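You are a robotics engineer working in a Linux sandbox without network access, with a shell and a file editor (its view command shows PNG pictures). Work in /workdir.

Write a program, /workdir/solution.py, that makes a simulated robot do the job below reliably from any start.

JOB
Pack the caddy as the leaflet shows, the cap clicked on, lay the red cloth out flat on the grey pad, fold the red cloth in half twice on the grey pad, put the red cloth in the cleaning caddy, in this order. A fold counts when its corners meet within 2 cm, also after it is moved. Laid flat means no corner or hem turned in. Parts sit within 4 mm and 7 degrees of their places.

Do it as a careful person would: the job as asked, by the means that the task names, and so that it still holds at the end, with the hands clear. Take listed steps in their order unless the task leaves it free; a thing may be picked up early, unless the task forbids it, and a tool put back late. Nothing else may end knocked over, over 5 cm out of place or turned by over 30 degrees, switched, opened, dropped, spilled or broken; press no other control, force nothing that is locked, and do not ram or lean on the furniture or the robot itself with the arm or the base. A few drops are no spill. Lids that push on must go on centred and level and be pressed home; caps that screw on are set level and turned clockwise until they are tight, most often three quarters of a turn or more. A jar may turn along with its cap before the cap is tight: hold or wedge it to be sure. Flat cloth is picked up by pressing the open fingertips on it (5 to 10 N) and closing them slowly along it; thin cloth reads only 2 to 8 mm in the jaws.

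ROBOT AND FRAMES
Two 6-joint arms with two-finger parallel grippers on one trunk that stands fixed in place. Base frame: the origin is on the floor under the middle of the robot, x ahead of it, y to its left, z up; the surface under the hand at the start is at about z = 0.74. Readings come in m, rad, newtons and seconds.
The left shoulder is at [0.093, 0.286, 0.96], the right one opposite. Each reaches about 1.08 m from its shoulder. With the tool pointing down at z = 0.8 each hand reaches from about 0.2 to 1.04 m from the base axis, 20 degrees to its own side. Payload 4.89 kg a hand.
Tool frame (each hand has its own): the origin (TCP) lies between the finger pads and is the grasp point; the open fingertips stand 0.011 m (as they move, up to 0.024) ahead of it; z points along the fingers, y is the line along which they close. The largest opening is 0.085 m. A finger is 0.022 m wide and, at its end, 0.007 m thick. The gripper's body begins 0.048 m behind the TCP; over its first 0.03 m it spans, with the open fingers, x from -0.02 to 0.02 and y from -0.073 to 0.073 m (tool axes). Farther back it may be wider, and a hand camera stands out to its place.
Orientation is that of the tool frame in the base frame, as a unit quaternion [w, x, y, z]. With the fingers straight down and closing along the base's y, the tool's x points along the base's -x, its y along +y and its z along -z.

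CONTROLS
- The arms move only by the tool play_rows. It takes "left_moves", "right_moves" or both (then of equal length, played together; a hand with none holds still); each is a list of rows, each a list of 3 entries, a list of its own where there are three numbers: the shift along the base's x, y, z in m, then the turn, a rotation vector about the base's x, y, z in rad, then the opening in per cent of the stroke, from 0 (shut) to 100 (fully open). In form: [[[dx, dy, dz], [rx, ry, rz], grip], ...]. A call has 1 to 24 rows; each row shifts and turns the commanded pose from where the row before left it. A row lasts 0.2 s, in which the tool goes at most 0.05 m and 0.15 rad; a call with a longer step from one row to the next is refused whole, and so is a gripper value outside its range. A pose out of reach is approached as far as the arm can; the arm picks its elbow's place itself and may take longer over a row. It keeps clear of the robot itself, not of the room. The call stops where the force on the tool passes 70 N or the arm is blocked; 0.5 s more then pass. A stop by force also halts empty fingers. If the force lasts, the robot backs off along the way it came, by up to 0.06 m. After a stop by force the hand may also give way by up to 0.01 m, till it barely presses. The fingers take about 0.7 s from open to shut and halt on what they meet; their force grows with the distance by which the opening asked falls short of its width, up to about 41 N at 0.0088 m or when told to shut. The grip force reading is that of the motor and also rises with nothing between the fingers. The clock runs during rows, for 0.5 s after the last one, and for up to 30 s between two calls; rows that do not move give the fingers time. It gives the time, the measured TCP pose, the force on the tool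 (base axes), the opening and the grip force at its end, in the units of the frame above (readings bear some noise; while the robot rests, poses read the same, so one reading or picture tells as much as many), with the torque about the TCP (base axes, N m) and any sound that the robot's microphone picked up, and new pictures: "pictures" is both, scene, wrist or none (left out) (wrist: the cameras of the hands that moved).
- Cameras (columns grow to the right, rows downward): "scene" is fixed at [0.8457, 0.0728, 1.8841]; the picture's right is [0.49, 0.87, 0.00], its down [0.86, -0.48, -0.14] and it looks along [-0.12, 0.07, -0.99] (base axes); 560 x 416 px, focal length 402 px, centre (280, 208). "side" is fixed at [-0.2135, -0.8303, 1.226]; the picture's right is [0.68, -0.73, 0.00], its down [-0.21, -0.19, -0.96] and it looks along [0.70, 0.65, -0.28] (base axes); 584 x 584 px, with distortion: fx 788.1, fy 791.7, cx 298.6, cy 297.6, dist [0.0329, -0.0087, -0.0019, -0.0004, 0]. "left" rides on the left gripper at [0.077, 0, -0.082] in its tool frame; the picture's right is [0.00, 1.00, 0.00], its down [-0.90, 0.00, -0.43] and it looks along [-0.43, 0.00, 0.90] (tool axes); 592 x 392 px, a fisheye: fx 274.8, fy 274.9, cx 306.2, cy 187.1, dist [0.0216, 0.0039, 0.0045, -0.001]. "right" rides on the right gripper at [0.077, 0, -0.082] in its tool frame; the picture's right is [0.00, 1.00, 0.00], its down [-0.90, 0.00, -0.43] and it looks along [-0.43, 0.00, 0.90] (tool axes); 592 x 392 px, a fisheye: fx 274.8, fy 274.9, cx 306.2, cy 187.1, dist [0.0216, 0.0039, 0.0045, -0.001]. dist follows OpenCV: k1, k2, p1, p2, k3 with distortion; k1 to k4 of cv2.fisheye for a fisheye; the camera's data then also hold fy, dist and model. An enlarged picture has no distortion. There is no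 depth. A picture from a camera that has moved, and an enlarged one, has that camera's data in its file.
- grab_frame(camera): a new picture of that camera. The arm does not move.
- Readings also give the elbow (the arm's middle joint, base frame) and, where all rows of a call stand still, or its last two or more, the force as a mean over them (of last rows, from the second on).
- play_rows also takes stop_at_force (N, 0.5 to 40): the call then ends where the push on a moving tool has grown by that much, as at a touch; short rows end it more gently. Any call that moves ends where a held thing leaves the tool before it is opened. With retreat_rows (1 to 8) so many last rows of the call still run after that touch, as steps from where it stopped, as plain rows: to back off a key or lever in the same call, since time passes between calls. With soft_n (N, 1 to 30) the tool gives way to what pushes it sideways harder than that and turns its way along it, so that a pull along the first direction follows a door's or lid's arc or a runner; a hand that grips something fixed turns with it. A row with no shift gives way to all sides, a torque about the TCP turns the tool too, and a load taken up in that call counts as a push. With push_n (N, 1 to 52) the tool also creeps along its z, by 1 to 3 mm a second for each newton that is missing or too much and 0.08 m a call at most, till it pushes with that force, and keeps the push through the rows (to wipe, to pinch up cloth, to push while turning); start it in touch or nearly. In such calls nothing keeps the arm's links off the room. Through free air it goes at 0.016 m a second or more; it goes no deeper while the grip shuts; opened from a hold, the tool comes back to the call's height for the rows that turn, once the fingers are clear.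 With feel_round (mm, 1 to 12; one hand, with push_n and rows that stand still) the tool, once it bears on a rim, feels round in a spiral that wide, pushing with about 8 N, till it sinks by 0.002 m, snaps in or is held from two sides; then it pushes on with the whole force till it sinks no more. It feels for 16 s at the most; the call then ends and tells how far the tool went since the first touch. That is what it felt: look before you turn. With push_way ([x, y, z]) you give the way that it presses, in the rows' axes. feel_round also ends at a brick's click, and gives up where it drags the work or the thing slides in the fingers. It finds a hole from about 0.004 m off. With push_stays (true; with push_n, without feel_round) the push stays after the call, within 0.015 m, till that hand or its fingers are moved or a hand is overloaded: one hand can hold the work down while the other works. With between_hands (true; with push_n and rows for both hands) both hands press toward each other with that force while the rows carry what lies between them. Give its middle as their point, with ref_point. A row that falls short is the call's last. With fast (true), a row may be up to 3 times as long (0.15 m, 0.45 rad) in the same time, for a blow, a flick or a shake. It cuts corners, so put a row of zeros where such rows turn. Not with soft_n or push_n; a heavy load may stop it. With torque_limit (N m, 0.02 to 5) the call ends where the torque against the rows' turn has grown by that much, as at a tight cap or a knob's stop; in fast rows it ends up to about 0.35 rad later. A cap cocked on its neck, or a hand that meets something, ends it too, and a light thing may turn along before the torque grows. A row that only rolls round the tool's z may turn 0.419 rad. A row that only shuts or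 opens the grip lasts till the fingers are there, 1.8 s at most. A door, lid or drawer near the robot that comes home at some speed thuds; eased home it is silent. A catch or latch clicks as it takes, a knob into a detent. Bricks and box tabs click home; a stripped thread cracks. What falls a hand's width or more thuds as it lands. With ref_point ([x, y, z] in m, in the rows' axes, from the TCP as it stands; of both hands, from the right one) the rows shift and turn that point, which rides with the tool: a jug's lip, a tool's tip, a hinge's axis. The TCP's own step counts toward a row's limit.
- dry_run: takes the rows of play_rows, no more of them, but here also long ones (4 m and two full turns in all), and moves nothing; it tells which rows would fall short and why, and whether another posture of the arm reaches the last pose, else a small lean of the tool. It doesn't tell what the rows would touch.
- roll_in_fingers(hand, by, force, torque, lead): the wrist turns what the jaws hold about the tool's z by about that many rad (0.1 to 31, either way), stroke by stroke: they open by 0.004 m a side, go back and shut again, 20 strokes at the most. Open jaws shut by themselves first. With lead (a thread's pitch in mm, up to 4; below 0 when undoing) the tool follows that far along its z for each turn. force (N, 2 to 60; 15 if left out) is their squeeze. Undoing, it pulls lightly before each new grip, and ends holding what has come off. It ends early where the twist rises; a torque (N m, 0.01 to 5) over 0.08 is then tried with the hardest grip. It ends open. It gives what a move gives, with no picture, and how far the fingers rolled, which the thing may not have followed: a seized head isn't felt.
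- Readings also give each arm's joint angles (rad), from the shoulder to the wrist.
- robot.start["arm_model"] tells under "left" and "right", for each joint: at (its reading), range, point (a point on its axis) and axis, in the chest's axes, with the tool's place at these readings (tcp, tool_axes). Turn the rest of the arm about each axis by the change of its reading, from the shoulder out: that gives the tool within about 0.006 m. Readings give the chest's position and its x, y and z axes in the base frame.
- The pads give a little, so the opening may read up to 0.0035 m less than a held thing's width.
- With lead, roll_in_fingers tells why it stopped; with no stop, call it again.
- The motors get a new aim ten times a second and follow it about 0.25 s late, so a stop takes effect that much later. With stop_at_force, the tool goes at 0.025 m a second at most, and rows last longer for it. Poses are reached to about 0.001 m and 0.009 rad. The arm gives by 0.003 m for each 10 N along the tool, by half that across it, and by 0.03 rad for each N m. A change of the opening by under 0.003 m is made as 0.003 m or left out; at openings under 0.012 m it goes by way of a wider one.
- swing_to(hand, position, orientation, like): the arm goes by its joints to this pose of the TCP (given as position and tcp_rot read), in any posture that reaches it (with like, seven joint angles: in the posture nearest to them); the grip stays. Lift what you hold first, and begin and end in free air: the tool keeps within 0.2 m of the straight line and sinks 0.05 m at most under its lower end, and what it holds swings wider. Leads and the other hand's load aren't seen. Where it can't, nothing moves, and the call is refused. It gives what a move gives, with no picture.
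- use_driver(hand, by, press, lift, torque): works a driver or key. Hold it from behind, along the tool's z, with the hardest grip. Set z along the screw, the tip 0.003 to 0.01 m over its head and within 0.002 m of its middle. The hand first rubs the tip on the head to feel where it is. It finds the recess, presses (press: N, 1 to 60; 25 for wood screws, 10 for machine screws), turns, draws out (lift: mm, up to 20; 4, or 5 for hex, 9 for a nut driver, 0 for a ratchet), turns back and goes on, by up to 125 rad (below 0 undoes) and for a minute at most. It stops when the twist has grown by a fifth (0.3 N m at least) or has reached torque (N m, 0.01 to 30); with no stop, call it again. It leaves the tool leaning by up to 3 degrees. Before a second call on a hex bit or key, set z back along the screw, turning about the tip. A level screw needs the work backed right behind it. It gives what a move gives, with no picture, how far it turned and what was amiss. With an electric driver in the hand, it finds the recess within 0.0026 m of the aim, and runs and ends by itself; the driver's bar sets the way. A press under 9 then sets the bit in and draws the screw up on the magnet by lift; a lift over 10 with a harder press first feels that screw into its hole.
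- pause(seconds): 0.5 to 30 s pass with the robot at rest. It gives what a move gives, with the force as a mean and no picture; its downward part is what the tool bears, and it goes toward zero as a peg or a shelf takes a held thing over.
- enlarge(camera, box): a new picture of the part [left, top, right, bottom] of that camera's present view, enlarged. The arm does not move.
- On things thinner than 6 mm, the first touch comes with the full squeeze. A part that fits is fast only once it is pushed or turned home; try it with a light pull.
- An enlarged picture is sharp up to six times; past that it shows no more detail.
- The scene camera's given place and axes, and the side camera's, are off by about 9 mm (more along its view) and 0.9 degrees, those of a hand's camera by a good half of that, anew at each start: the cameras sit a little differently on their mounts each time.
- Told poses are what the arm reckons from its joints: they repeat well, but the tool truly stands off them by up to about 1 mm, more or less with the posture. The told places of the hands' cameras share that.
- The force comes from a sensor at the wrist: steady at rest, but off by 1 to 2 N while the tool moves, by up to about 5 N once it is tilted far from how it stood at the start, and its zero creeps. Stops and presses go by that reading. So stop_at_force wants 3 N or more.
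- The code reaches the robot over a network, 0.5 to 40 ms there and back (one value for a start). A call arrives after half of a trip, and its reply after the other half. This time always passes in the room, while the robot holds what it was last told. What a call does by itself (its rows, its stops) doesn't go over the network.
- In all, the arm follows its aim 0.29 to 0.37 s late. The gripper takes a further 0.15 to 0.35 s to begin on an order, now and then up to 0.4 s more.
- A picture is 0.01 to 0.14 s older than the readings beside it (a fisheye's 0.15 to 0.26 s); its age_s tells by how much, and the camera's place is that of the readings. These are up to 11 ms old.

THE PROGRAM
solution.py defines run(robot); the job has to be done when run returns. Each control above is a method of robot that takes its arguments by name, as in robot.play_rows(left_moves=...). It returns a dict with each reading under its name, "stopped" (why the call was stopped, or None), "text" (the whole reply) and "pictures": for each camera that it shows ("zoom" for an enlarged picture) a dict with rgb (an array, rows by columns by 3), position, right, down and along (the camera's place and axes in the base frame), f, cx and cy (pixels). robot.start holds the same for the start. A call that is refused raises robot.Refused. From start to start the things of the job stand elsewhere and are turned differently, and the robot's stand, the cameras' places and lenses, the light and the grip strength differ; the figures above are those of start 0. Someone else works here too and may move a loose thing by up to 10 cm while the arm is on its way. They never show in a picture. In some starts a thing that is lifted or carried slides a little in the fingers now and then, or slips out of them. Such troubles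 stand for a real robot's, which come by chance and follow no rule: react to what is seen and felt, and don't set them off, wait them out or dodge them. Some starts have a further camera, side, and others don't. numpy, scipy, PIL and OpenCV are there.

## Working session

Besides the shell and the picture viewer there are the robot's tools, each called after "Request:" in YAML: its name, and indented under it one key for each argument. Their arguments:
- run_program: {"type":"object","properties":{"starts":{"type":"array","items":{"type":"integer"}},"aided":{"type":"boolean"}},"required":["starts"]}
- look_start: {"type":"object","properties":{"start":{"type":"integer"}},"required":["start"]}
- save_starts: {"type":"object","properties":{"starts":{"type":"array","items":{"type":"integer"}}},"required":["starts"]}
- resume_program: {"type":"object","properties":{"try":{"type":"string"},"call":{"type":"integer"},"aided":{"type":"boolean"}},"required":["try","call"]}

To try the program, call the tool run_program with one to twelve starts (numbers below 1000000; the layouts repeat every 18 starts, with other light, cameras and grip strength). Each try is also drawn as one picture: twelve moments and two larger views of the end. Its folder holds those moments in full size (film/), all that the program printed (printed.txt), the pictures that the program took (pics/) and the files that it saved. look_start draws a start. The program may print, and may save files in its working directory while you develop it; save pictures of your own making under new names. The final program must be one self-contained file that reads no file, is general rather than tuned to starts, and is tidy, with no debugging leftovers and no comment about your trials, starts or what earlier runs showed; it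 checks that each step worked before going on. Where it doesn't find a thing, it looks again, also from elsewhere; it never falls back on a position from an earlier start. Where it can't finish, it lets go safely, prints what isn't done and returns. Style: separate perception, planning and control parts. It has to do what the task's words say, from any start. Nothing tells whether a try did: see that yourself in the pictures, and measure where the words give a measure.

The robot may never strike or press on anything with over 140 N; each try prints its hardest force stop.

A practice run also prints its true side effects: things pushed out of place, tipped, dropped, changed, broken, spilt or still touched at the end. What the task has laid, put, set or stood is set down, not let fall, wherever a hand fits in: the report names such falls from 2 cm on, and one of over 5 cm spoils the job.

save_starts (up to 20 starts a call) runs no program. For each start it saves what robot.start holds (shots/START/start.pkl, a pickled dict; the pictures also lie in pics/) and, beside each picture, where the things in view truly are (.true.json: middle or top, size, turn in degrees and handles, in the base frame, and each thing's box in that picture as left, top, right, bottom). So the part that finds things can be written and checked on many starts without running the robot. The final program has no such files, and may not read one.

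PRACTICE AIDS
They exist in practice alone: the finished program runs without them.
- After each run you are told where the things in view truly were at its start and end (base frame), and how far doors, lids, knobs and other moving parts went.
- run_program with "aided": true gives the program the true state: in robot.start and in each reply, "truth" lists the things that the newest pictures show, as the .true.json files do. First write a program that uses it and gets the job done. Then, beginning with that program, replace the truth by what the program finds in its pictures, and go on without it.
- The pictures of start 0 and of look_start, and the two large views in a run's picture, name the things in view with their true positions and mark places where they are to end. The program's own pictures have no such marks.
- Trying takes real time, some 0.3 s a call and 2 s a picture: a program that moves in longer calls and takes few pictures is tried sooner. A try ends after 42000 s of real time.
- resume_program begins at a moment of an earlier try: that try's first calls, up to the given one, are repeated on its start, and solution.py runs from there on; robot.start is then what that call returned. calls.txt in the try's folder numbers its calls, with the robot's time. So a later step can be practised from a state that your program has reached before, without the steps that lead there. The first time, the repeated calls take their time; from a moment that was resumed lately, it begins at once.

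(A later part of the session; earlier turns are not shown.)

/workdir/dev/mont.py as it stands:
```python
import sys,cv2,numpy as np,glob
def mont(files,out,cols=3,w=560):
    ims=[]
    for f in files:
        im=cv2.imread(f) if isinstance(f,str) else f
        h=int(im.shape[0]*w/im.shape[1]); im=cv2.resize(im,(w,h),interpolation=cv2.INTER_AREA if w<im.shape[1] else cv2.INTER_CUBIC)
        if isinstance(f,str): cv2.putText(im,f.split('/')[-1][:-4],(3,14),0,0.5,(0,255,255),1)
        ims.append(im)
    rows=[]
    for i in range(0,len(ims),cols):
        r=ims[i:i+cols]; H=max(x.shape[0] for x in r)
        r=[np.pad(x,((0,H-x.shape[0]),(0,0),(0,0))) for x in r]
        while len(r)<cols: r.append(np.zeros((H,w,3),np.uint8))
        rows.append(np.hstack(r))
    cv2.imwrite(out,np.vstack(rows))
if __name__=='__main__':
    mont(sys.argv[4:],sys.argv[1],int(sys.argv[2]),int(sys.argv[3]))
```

View /workdir/v/a.png

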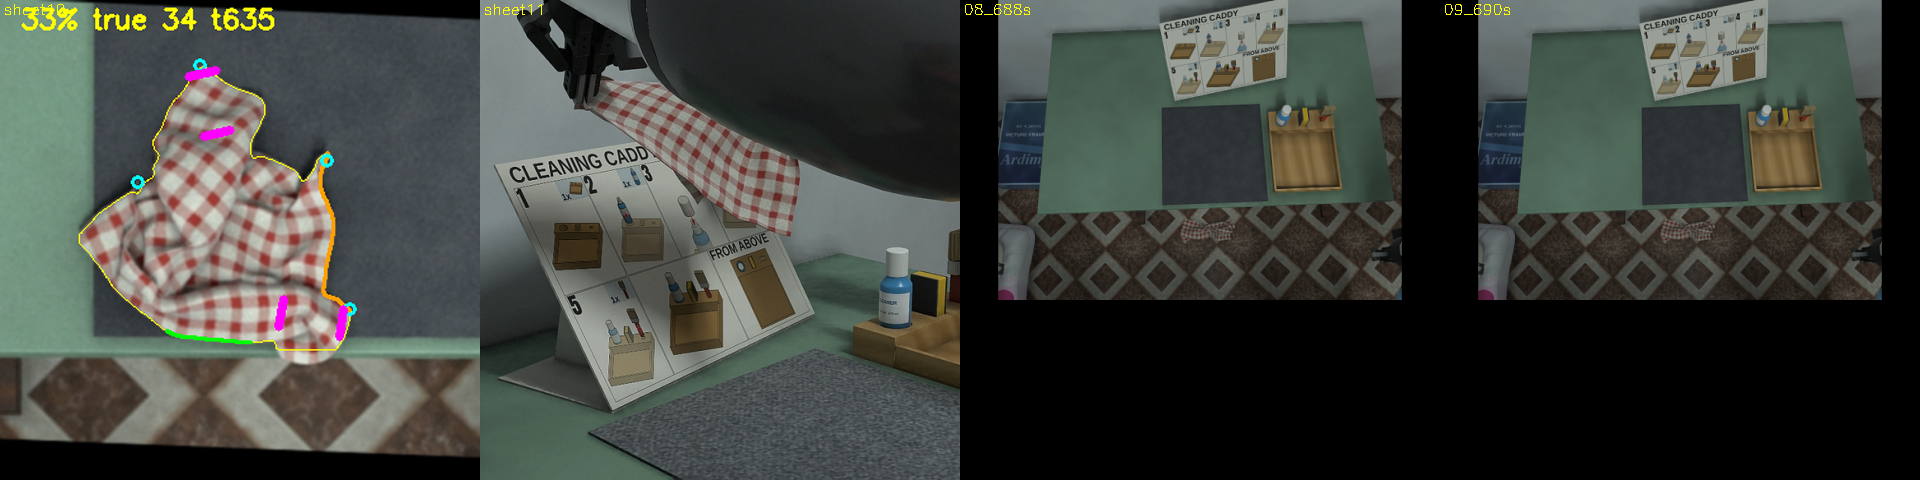

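```bash
cd /workdir/runs; for s in 1 3 8 9 10 12; do echo "== $s"; awk '/^FOLD 1/{f=1} f&&/PINCHED|TROUBLE|PLAN|press|FOLD 2/{print} /^FOLD 2|TROUBLE afresh/{if(f)exit}' 031_start$s/log.txt | cut -c1-230; done; python3 ../dev/mont.py ../v/a.png 6 330 031_start{1,3,8,9,10,12}/tip*open.png $(for s in 1 3 8 9 12; do ls 031_start$s/tip*_down.png | sed -n 2p; done)
```

```text
== 1
  PLAN cost 1.6 way [ 1. -0.  0.]  l [ 0.688 -0.124  0.746] yaw -0.00 lean 0.56 draw -0 -> [ 0.8   -0.074  0.75 ] swing -1.57 lean 0.14 r [ 0.801 -0.124  0.746] yaw 3.14 lean 0.14 draw 0 -> [ 0.799 -0.186  0.75 ] swing -1.57 lean 
  press right F 6.0 off -0 z 0.7467
  PINCHED ['r gap 3.3 gf 32']
  PINCHED ['l gap 4.8 gf 31', 'r gap 3.3 gf 31']
  PINCHED ['l gap 4.8 gf 31', 'r gap 3.3 gf 31']
FOLD 2 None pairs 01 16 12 18 23 5 30 7 02 2 13 21
== 3
  PLAN cost 0.0 way [1. 0. 0.]  l [0.782 0.03  0.746] yaw -1.57 lean 0.56 draw 0 -> [0.8   0.026 0.75 ] swing 0.00 lean 0.14 r [ 0.782 -0.08   0.746] yaw 1.57 lean 0.14 draw 0 -> [ 0.8   -0.085  0.75 ] swing 0.00 lean 0.14
  press right F 7.5 off 20 z 0.7469
  PINCHED ['r gap 3.2 gf 34']
  PINCHED ['l gap 4.4 gf 33', 'r gap 3.2 gf 34']
  PINCHED ['l gap 4.4 gf 34', 'r gap 3.2 gf 34']
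FOLD 2 its sides measure [150, 158, 169, 149] mm pairs 01 9 12 6 23 35 30 27 02 12 13 34
== 8
  PLAN cost 1.6 way [1. 0. 0.]  l [ 0.697 -0.023  0.746] yaw 0.00 lean 0.56 draw 0 -> [0.8  0.02 0.75] swing -1.57 lean 0.14 r [ 0.801 -0.023  0.746] yaw 3.14 lean 0.14 draw 0 -> [ 0.8   -0.084  0.75 ] swing -1.57 lean 0.14
  press right F 6.7 off -1 z 0.7473
  PINCHED ['r gap 3.2 gf 34']
  PINCHED ['l gap 4.4 gf 34', 'r gap 3.2 gf 34']
  PINCHED ['l gap 4.4 gf 34', 'r gap 3.2 gf 34']
FOLD 2 its sides measure [149, 155, 167, 147] mm pairs 01 11 12 4 23 30 30 24 02 7 13 34
== 9
  PLAN cost 0.0 way [1. 0. 0.]  l [0.78  0.03  0.746] yaw -1.57 lean 0.56 draw -0 -> [0.799 0.026 0.75 ] swing 0.00 lean 0.14 r [ 0.78  -0.082  0.746] yaw 1.57 lean 0.14 draw 0 -> [ 0.799 -0.085  0.75 ] swing 0.00 lean 0.14
  press right F 6.8 off 3 z 0.7473
  PINCHED ['r gap 4.3 gf 5']
  PINCHED ['l gap 4.9 gf 21', 'r gap 4.3 gf 4']
  PINCHED ['l gap 4.9 gf 20', 'r gap 4.3 gf 5']
FOLD 2 None pairs 01 6 12 2 23 11 30 9 02 8 13 10
== 10
  PLAN cost 1.6 way [1. 0. 0.]  l [0.801 0.027 0.745] yaw -3.13 lean 0.14 draw 0 -> [0.799 0.09  0.749] swing 1.57 lean 0.14 r [0.69  0.026 0.745] yaw 0.01 lean 0.56 draw 0 -> [ 0.8   -0.022  0.749] swing 1.57 lean 0.14
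  press left F 6.9 off 6 z 0.7474
  PINCHED ['l gap 3.9 gf 14']
  PINCHED ['l gap 3.9 gf 15', 'r gap 2.1 gf 44']
  PINCHED ['l gap 3.9 gf 15', 'r gap 2.1 gf 44']
TROUBLE afresh the fingers did not catch both layers
== 12
  PLAN cost 1.6 way [ 1. -0.  0.]  l [ 0.799 -0.022  0.746] yaw -3.13 lean 0.14 draw -0 -> [0.8  0.04 0.75] swing 1.56 lean 0.14 r [ 0.688 -0.023  0.746] yaw 0.01 lean 0.56 draw 0 -> [ 0.8  -0.07  0.75] swing 1.56 lean 0.14
  press left F 7.9 off 2 z 0.7464
  PINCHED ['l gap 2.8 gf 5']
  press left F 6.3 off -16 z 0.7467
  PINCHED ['l gap 2.8 gf 44']
  press left F 6.6 off -10 z 0.7470
  PINCHED ['l gap 3.2 gf 44']
  PINCHED ['l gap 3.2 gf 44', 'r gap 4.0 gf 26']
  PINCHED ['l gap 3.2 gf 44', 'r gap 4.0 gf 26']
FOLD 2 None pairs 01 4 12 9 23 9 30 13 02 11 13 12
```

View /workdir/v/a.png

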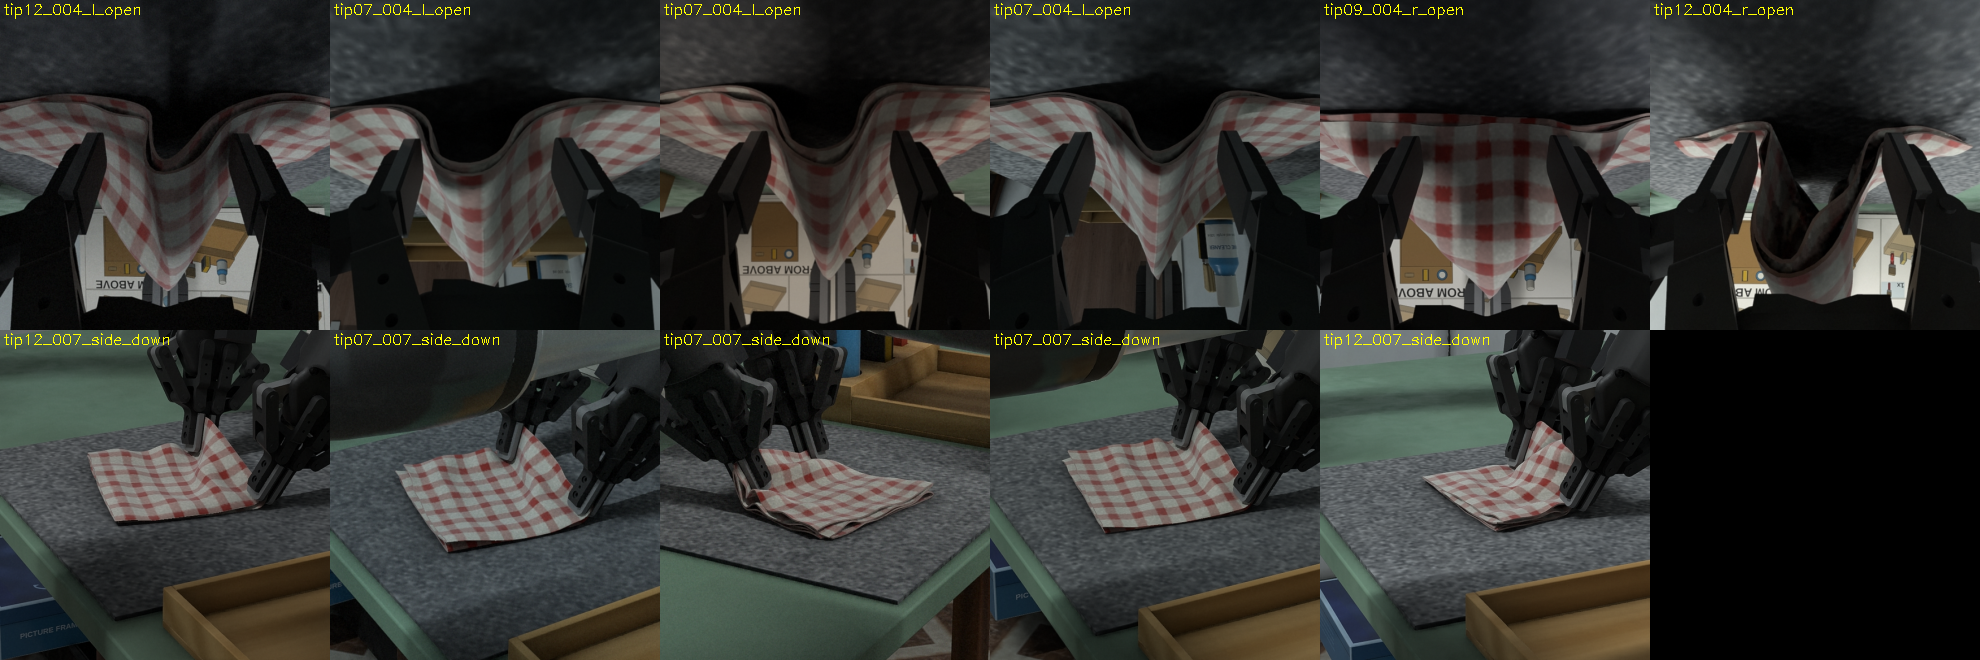

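```bash
cd /workdir/dev; sed -n 60,189p src/20_camera.py; cat t_data.py | head -30; grep -n "zoom\|enlarge" ../runs/031_start10/calls.txt | tail -12 | head -0
```

```text
class Camera:
    """What is known of one camera: its lens, its colour cast and how it sits on its mount."""

    def __init__(self, name, picture, tool=None):
        self.name = name
        self.lens = Lens(picture)
        self.gains = colour_gains(picture["rgb"])
        self.mount = told_pose(picture) if tool is None else tool.inverse() @ told_pose(picture)
        self.correction = Pose(np.zeros(3))


class View:
    """One picture, with the balls of the arms that may hide things in it."""

    def __init__(self, camera, picture, blockers=None):
        self.camera = camera
        self.lens = Lens(picture)
        self.told = told_pose(picture)
        self.rgb = picture["rgb"].astype(np.float32) * camera.gains
        self.blockers = np.zeros((0, 4)) if blockers is None else blockers
        self.screens = Boxes([])
        self.colours = Colours(cv2.GaussianBlur(self.rgb, (0, 0), 1.0))

    def behind(self, boxes):
        """The same view, in which what these boxes cover counts as hidden."""
        view = copy.copy(self)
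        view.screens = Boxes(boxes)
        return view

    def seen_from(self, frame):
        """The same view, with its camera and the arms given in this frame."""
        view, inverse = self.behind([]), frame.inverse()
        view.told = inverse @ self.told
        view.blockers = np.column_stack([inverse.apply(self.blockers[:, :3]), self.blockers[:, 3]])
        return view

    @property
    def pose(self):
        return self.told @ self.camera.correction

    def project(self, points):
        pose = self.pose
        return self.lens.pixels((np.asarray(points, float) - pose.p) @ pose.R)

    def rays(self, pixels):
        return self.lens.rays(pixels) @ self.pose.R.T

    def on_level(self, pixels, z):
        """Where the pixels' rays meet the level plane at height z."""
        rays, eye = self.rays(pixels), self.pose.p
        return eye + rays * ((z - eye[2]) / np.minimum(rays[..., 2], -1e-3))[..., None]

    def pixel_size(self, point):
        return np.linalg.norm(point - self.pose.p) / self.lens.f[0]

    def frames(self, points, margin=2.0):
        px = self.project(points)
        inside = ((px > margin) & (px < self.lens.size - 1 - margin)).all(-1)
        if self.lens.fisheye:
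            inside &= np.linalg.norm(px - self.lens.centre, axis=-1) < 1.03 * self.lens.f[0]
        return inside

    def shows(self, points, margin=2.0):
        """Which of the points lie in the picture and are not hidden."""
        points = np.asarray(points, float)
        eye = self.pose.p
        reach = np.linalg.norm(points - eye, axis=1)
        balls = self.blockers[:, :3] - eye
        along = (points - eye) / reach[:, None] @ balls.T
        hit = (((balls ** 2).sum(1) - along ** 2 < self.blockers[:, 3] ** 2)
               & (along > 0) & (along < reach[:, None]))
        return self.frames(points, margin) & ~hit.any(1) & ~self.screens.hide(eye, points)

    def sample(self, pixels, image=None):
        """The picture's values at a two-dimensional array of pixels."""
        pixels = np.asarray(pixels, np.float32)
        return cv2.remap(self.rgb if image is None else image, pixels[..., 0], pixels[..., 1],
                         cv2.INTER_LINEAR)


class Colours:
    """Masks of the colours that occur, by hue alone where that tells them apart."""

    def __init__(self, rgb):
        logs = np.log(rgb + 2.0)
        red, blue = logs[..., 0] - logs[..., 1], logs[..., 2] - logs[..., 1]
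        self.level = rgb.mean(-1)
        self.redness = red
        self.green = (red < -0.15) & (red > -0.5) & (blue < -0.05) & (blue > -0.3)
        self.blue = (blue > 0.12) & (red < -0.35)
        self.yellow = (blue < -0.85) & (red > 0.0)
        self.wood = (red > 0.06) & (red < 0.5) & (blue < -0.22) & (blue > -0.85)
        self.red = (red > 0.6) & (blue > -0.3)
        self.pink = (red > 0.17) & (blue > -0.2)
        self.rosy = (red > 0.1) & (blue > -0.2)
        self.grey = (np.abs(red + 0.01) < 0.13) & (blue > -0.11) & (blue < 0.25)
        ground = np.median(self.level[self.green]) if self.green.sum() > 50 else self.level.mean()
        self.white = self.grey & (self.level > 1.05 * ground)
        self.dark = self.grey & ~self.white


class Plan:
    """A square grid on a level plane, onto which pictures are laid as seen from above."""

    def __init__(self, centre, size, step):
        counts = np.round(np.broadcast_to(size, 2) / step).astype(int)
        self.step, self.z = step, centre[2]
        self.origin = np.array(centre[:2]) - (counts - 1) * step / 2
        self.cells = np.stack(np.meshgrid(np.arange(counts[0]), np.arange(counts[1])), -1)
        self.points = self.point(self.cells)

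    def point(self, cells):
        flat = self.origin + np.asarray(cells, float) * self.step
        return np.concatenate([flat, np.full(flat.shape[:-1] + (1,), self.z)], -1)

    def cell(self, points):
        return (np.asarray(points)[..., :2] - self.origin) / self.step

    def picture(self, view):
        blur = 0.4 * self.step / view.pixel_size(self.points.mean((0, 1)))
        image = cv2.GaussianBlur(view.rgb, (0, 0), blur) if blur > 0.4 else view.rgb
        return view.sample(view.project(self.points), image)

    def seen(self, view):
        """Mask of the cells that the view shows."""
        coarse = self.points[::6, ::6]
        shown = view.shows(coarse.reshape(-1, 3)).reshape(coarse.shape[:2])
        return np.repeat(np.repeat(shown, 6, 0), 6, 1)[:self.points.shape[0], :self.points.shape[1]]
from tools import *
import os
# collect scene zooms in which the cloth is whole
out=[]
for r in ['005_start0','005_start3','005_start4','005_start9','006_start0','007_start0','012_start13','014_start13','015_start13','016_start13','017_start13','021_start13','023_start13','024_start13']+['013_start%d'%s for s in (3,4,8,9,12)]:
    fs=sorted(glob.glob(f'/workdir/runs/{r}/pics/*_zoom.json')); sc=sorted(glob.glob(f'/workdir/runs/{r}/pics/*_scene.png'))[0]
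    cam=Camera('scene',loadpic(sc)); got=0
    for f in fs:
        d=json.load(open(f))
        if d['position'][2]<1.6: continue
        p=loadpic(f[:-5]); v=View(cam,p); red=v.colours.red
        if red.mean()<0.004: continue
        px=np.array(np.nonzero(red)[::-1]).T; 
        if px.min()<8 or (px.max(0)>v.lens.size-8).any(): continue
        c=v.on_level(px.mean(0),0.746); 
        S=Sheet(v,c,0.5,np.array([[-1,0,0.585]]))
        if S.area<0.012: continue
        if out and out[-1][0]==r and abs(out[-1][2].area-S.area)<0.002 and np.linalg.norm(out[-1][2].outline.mean(0)-S.outline.mean(0))<0.01: continue
        out.append((r,os.path.basename(f),S)); print(r,f[-14:],round(S.area/CLOTH_SIDE**2,2))
pickle.dump([(r,f,dict(rgb=S.rgb.astype(np.float16),seen=S.seen,origin=S.plan.origin,z=S.plan.z)) for r,f,S in out],open('t/sheets0.pkl','wb'))
```

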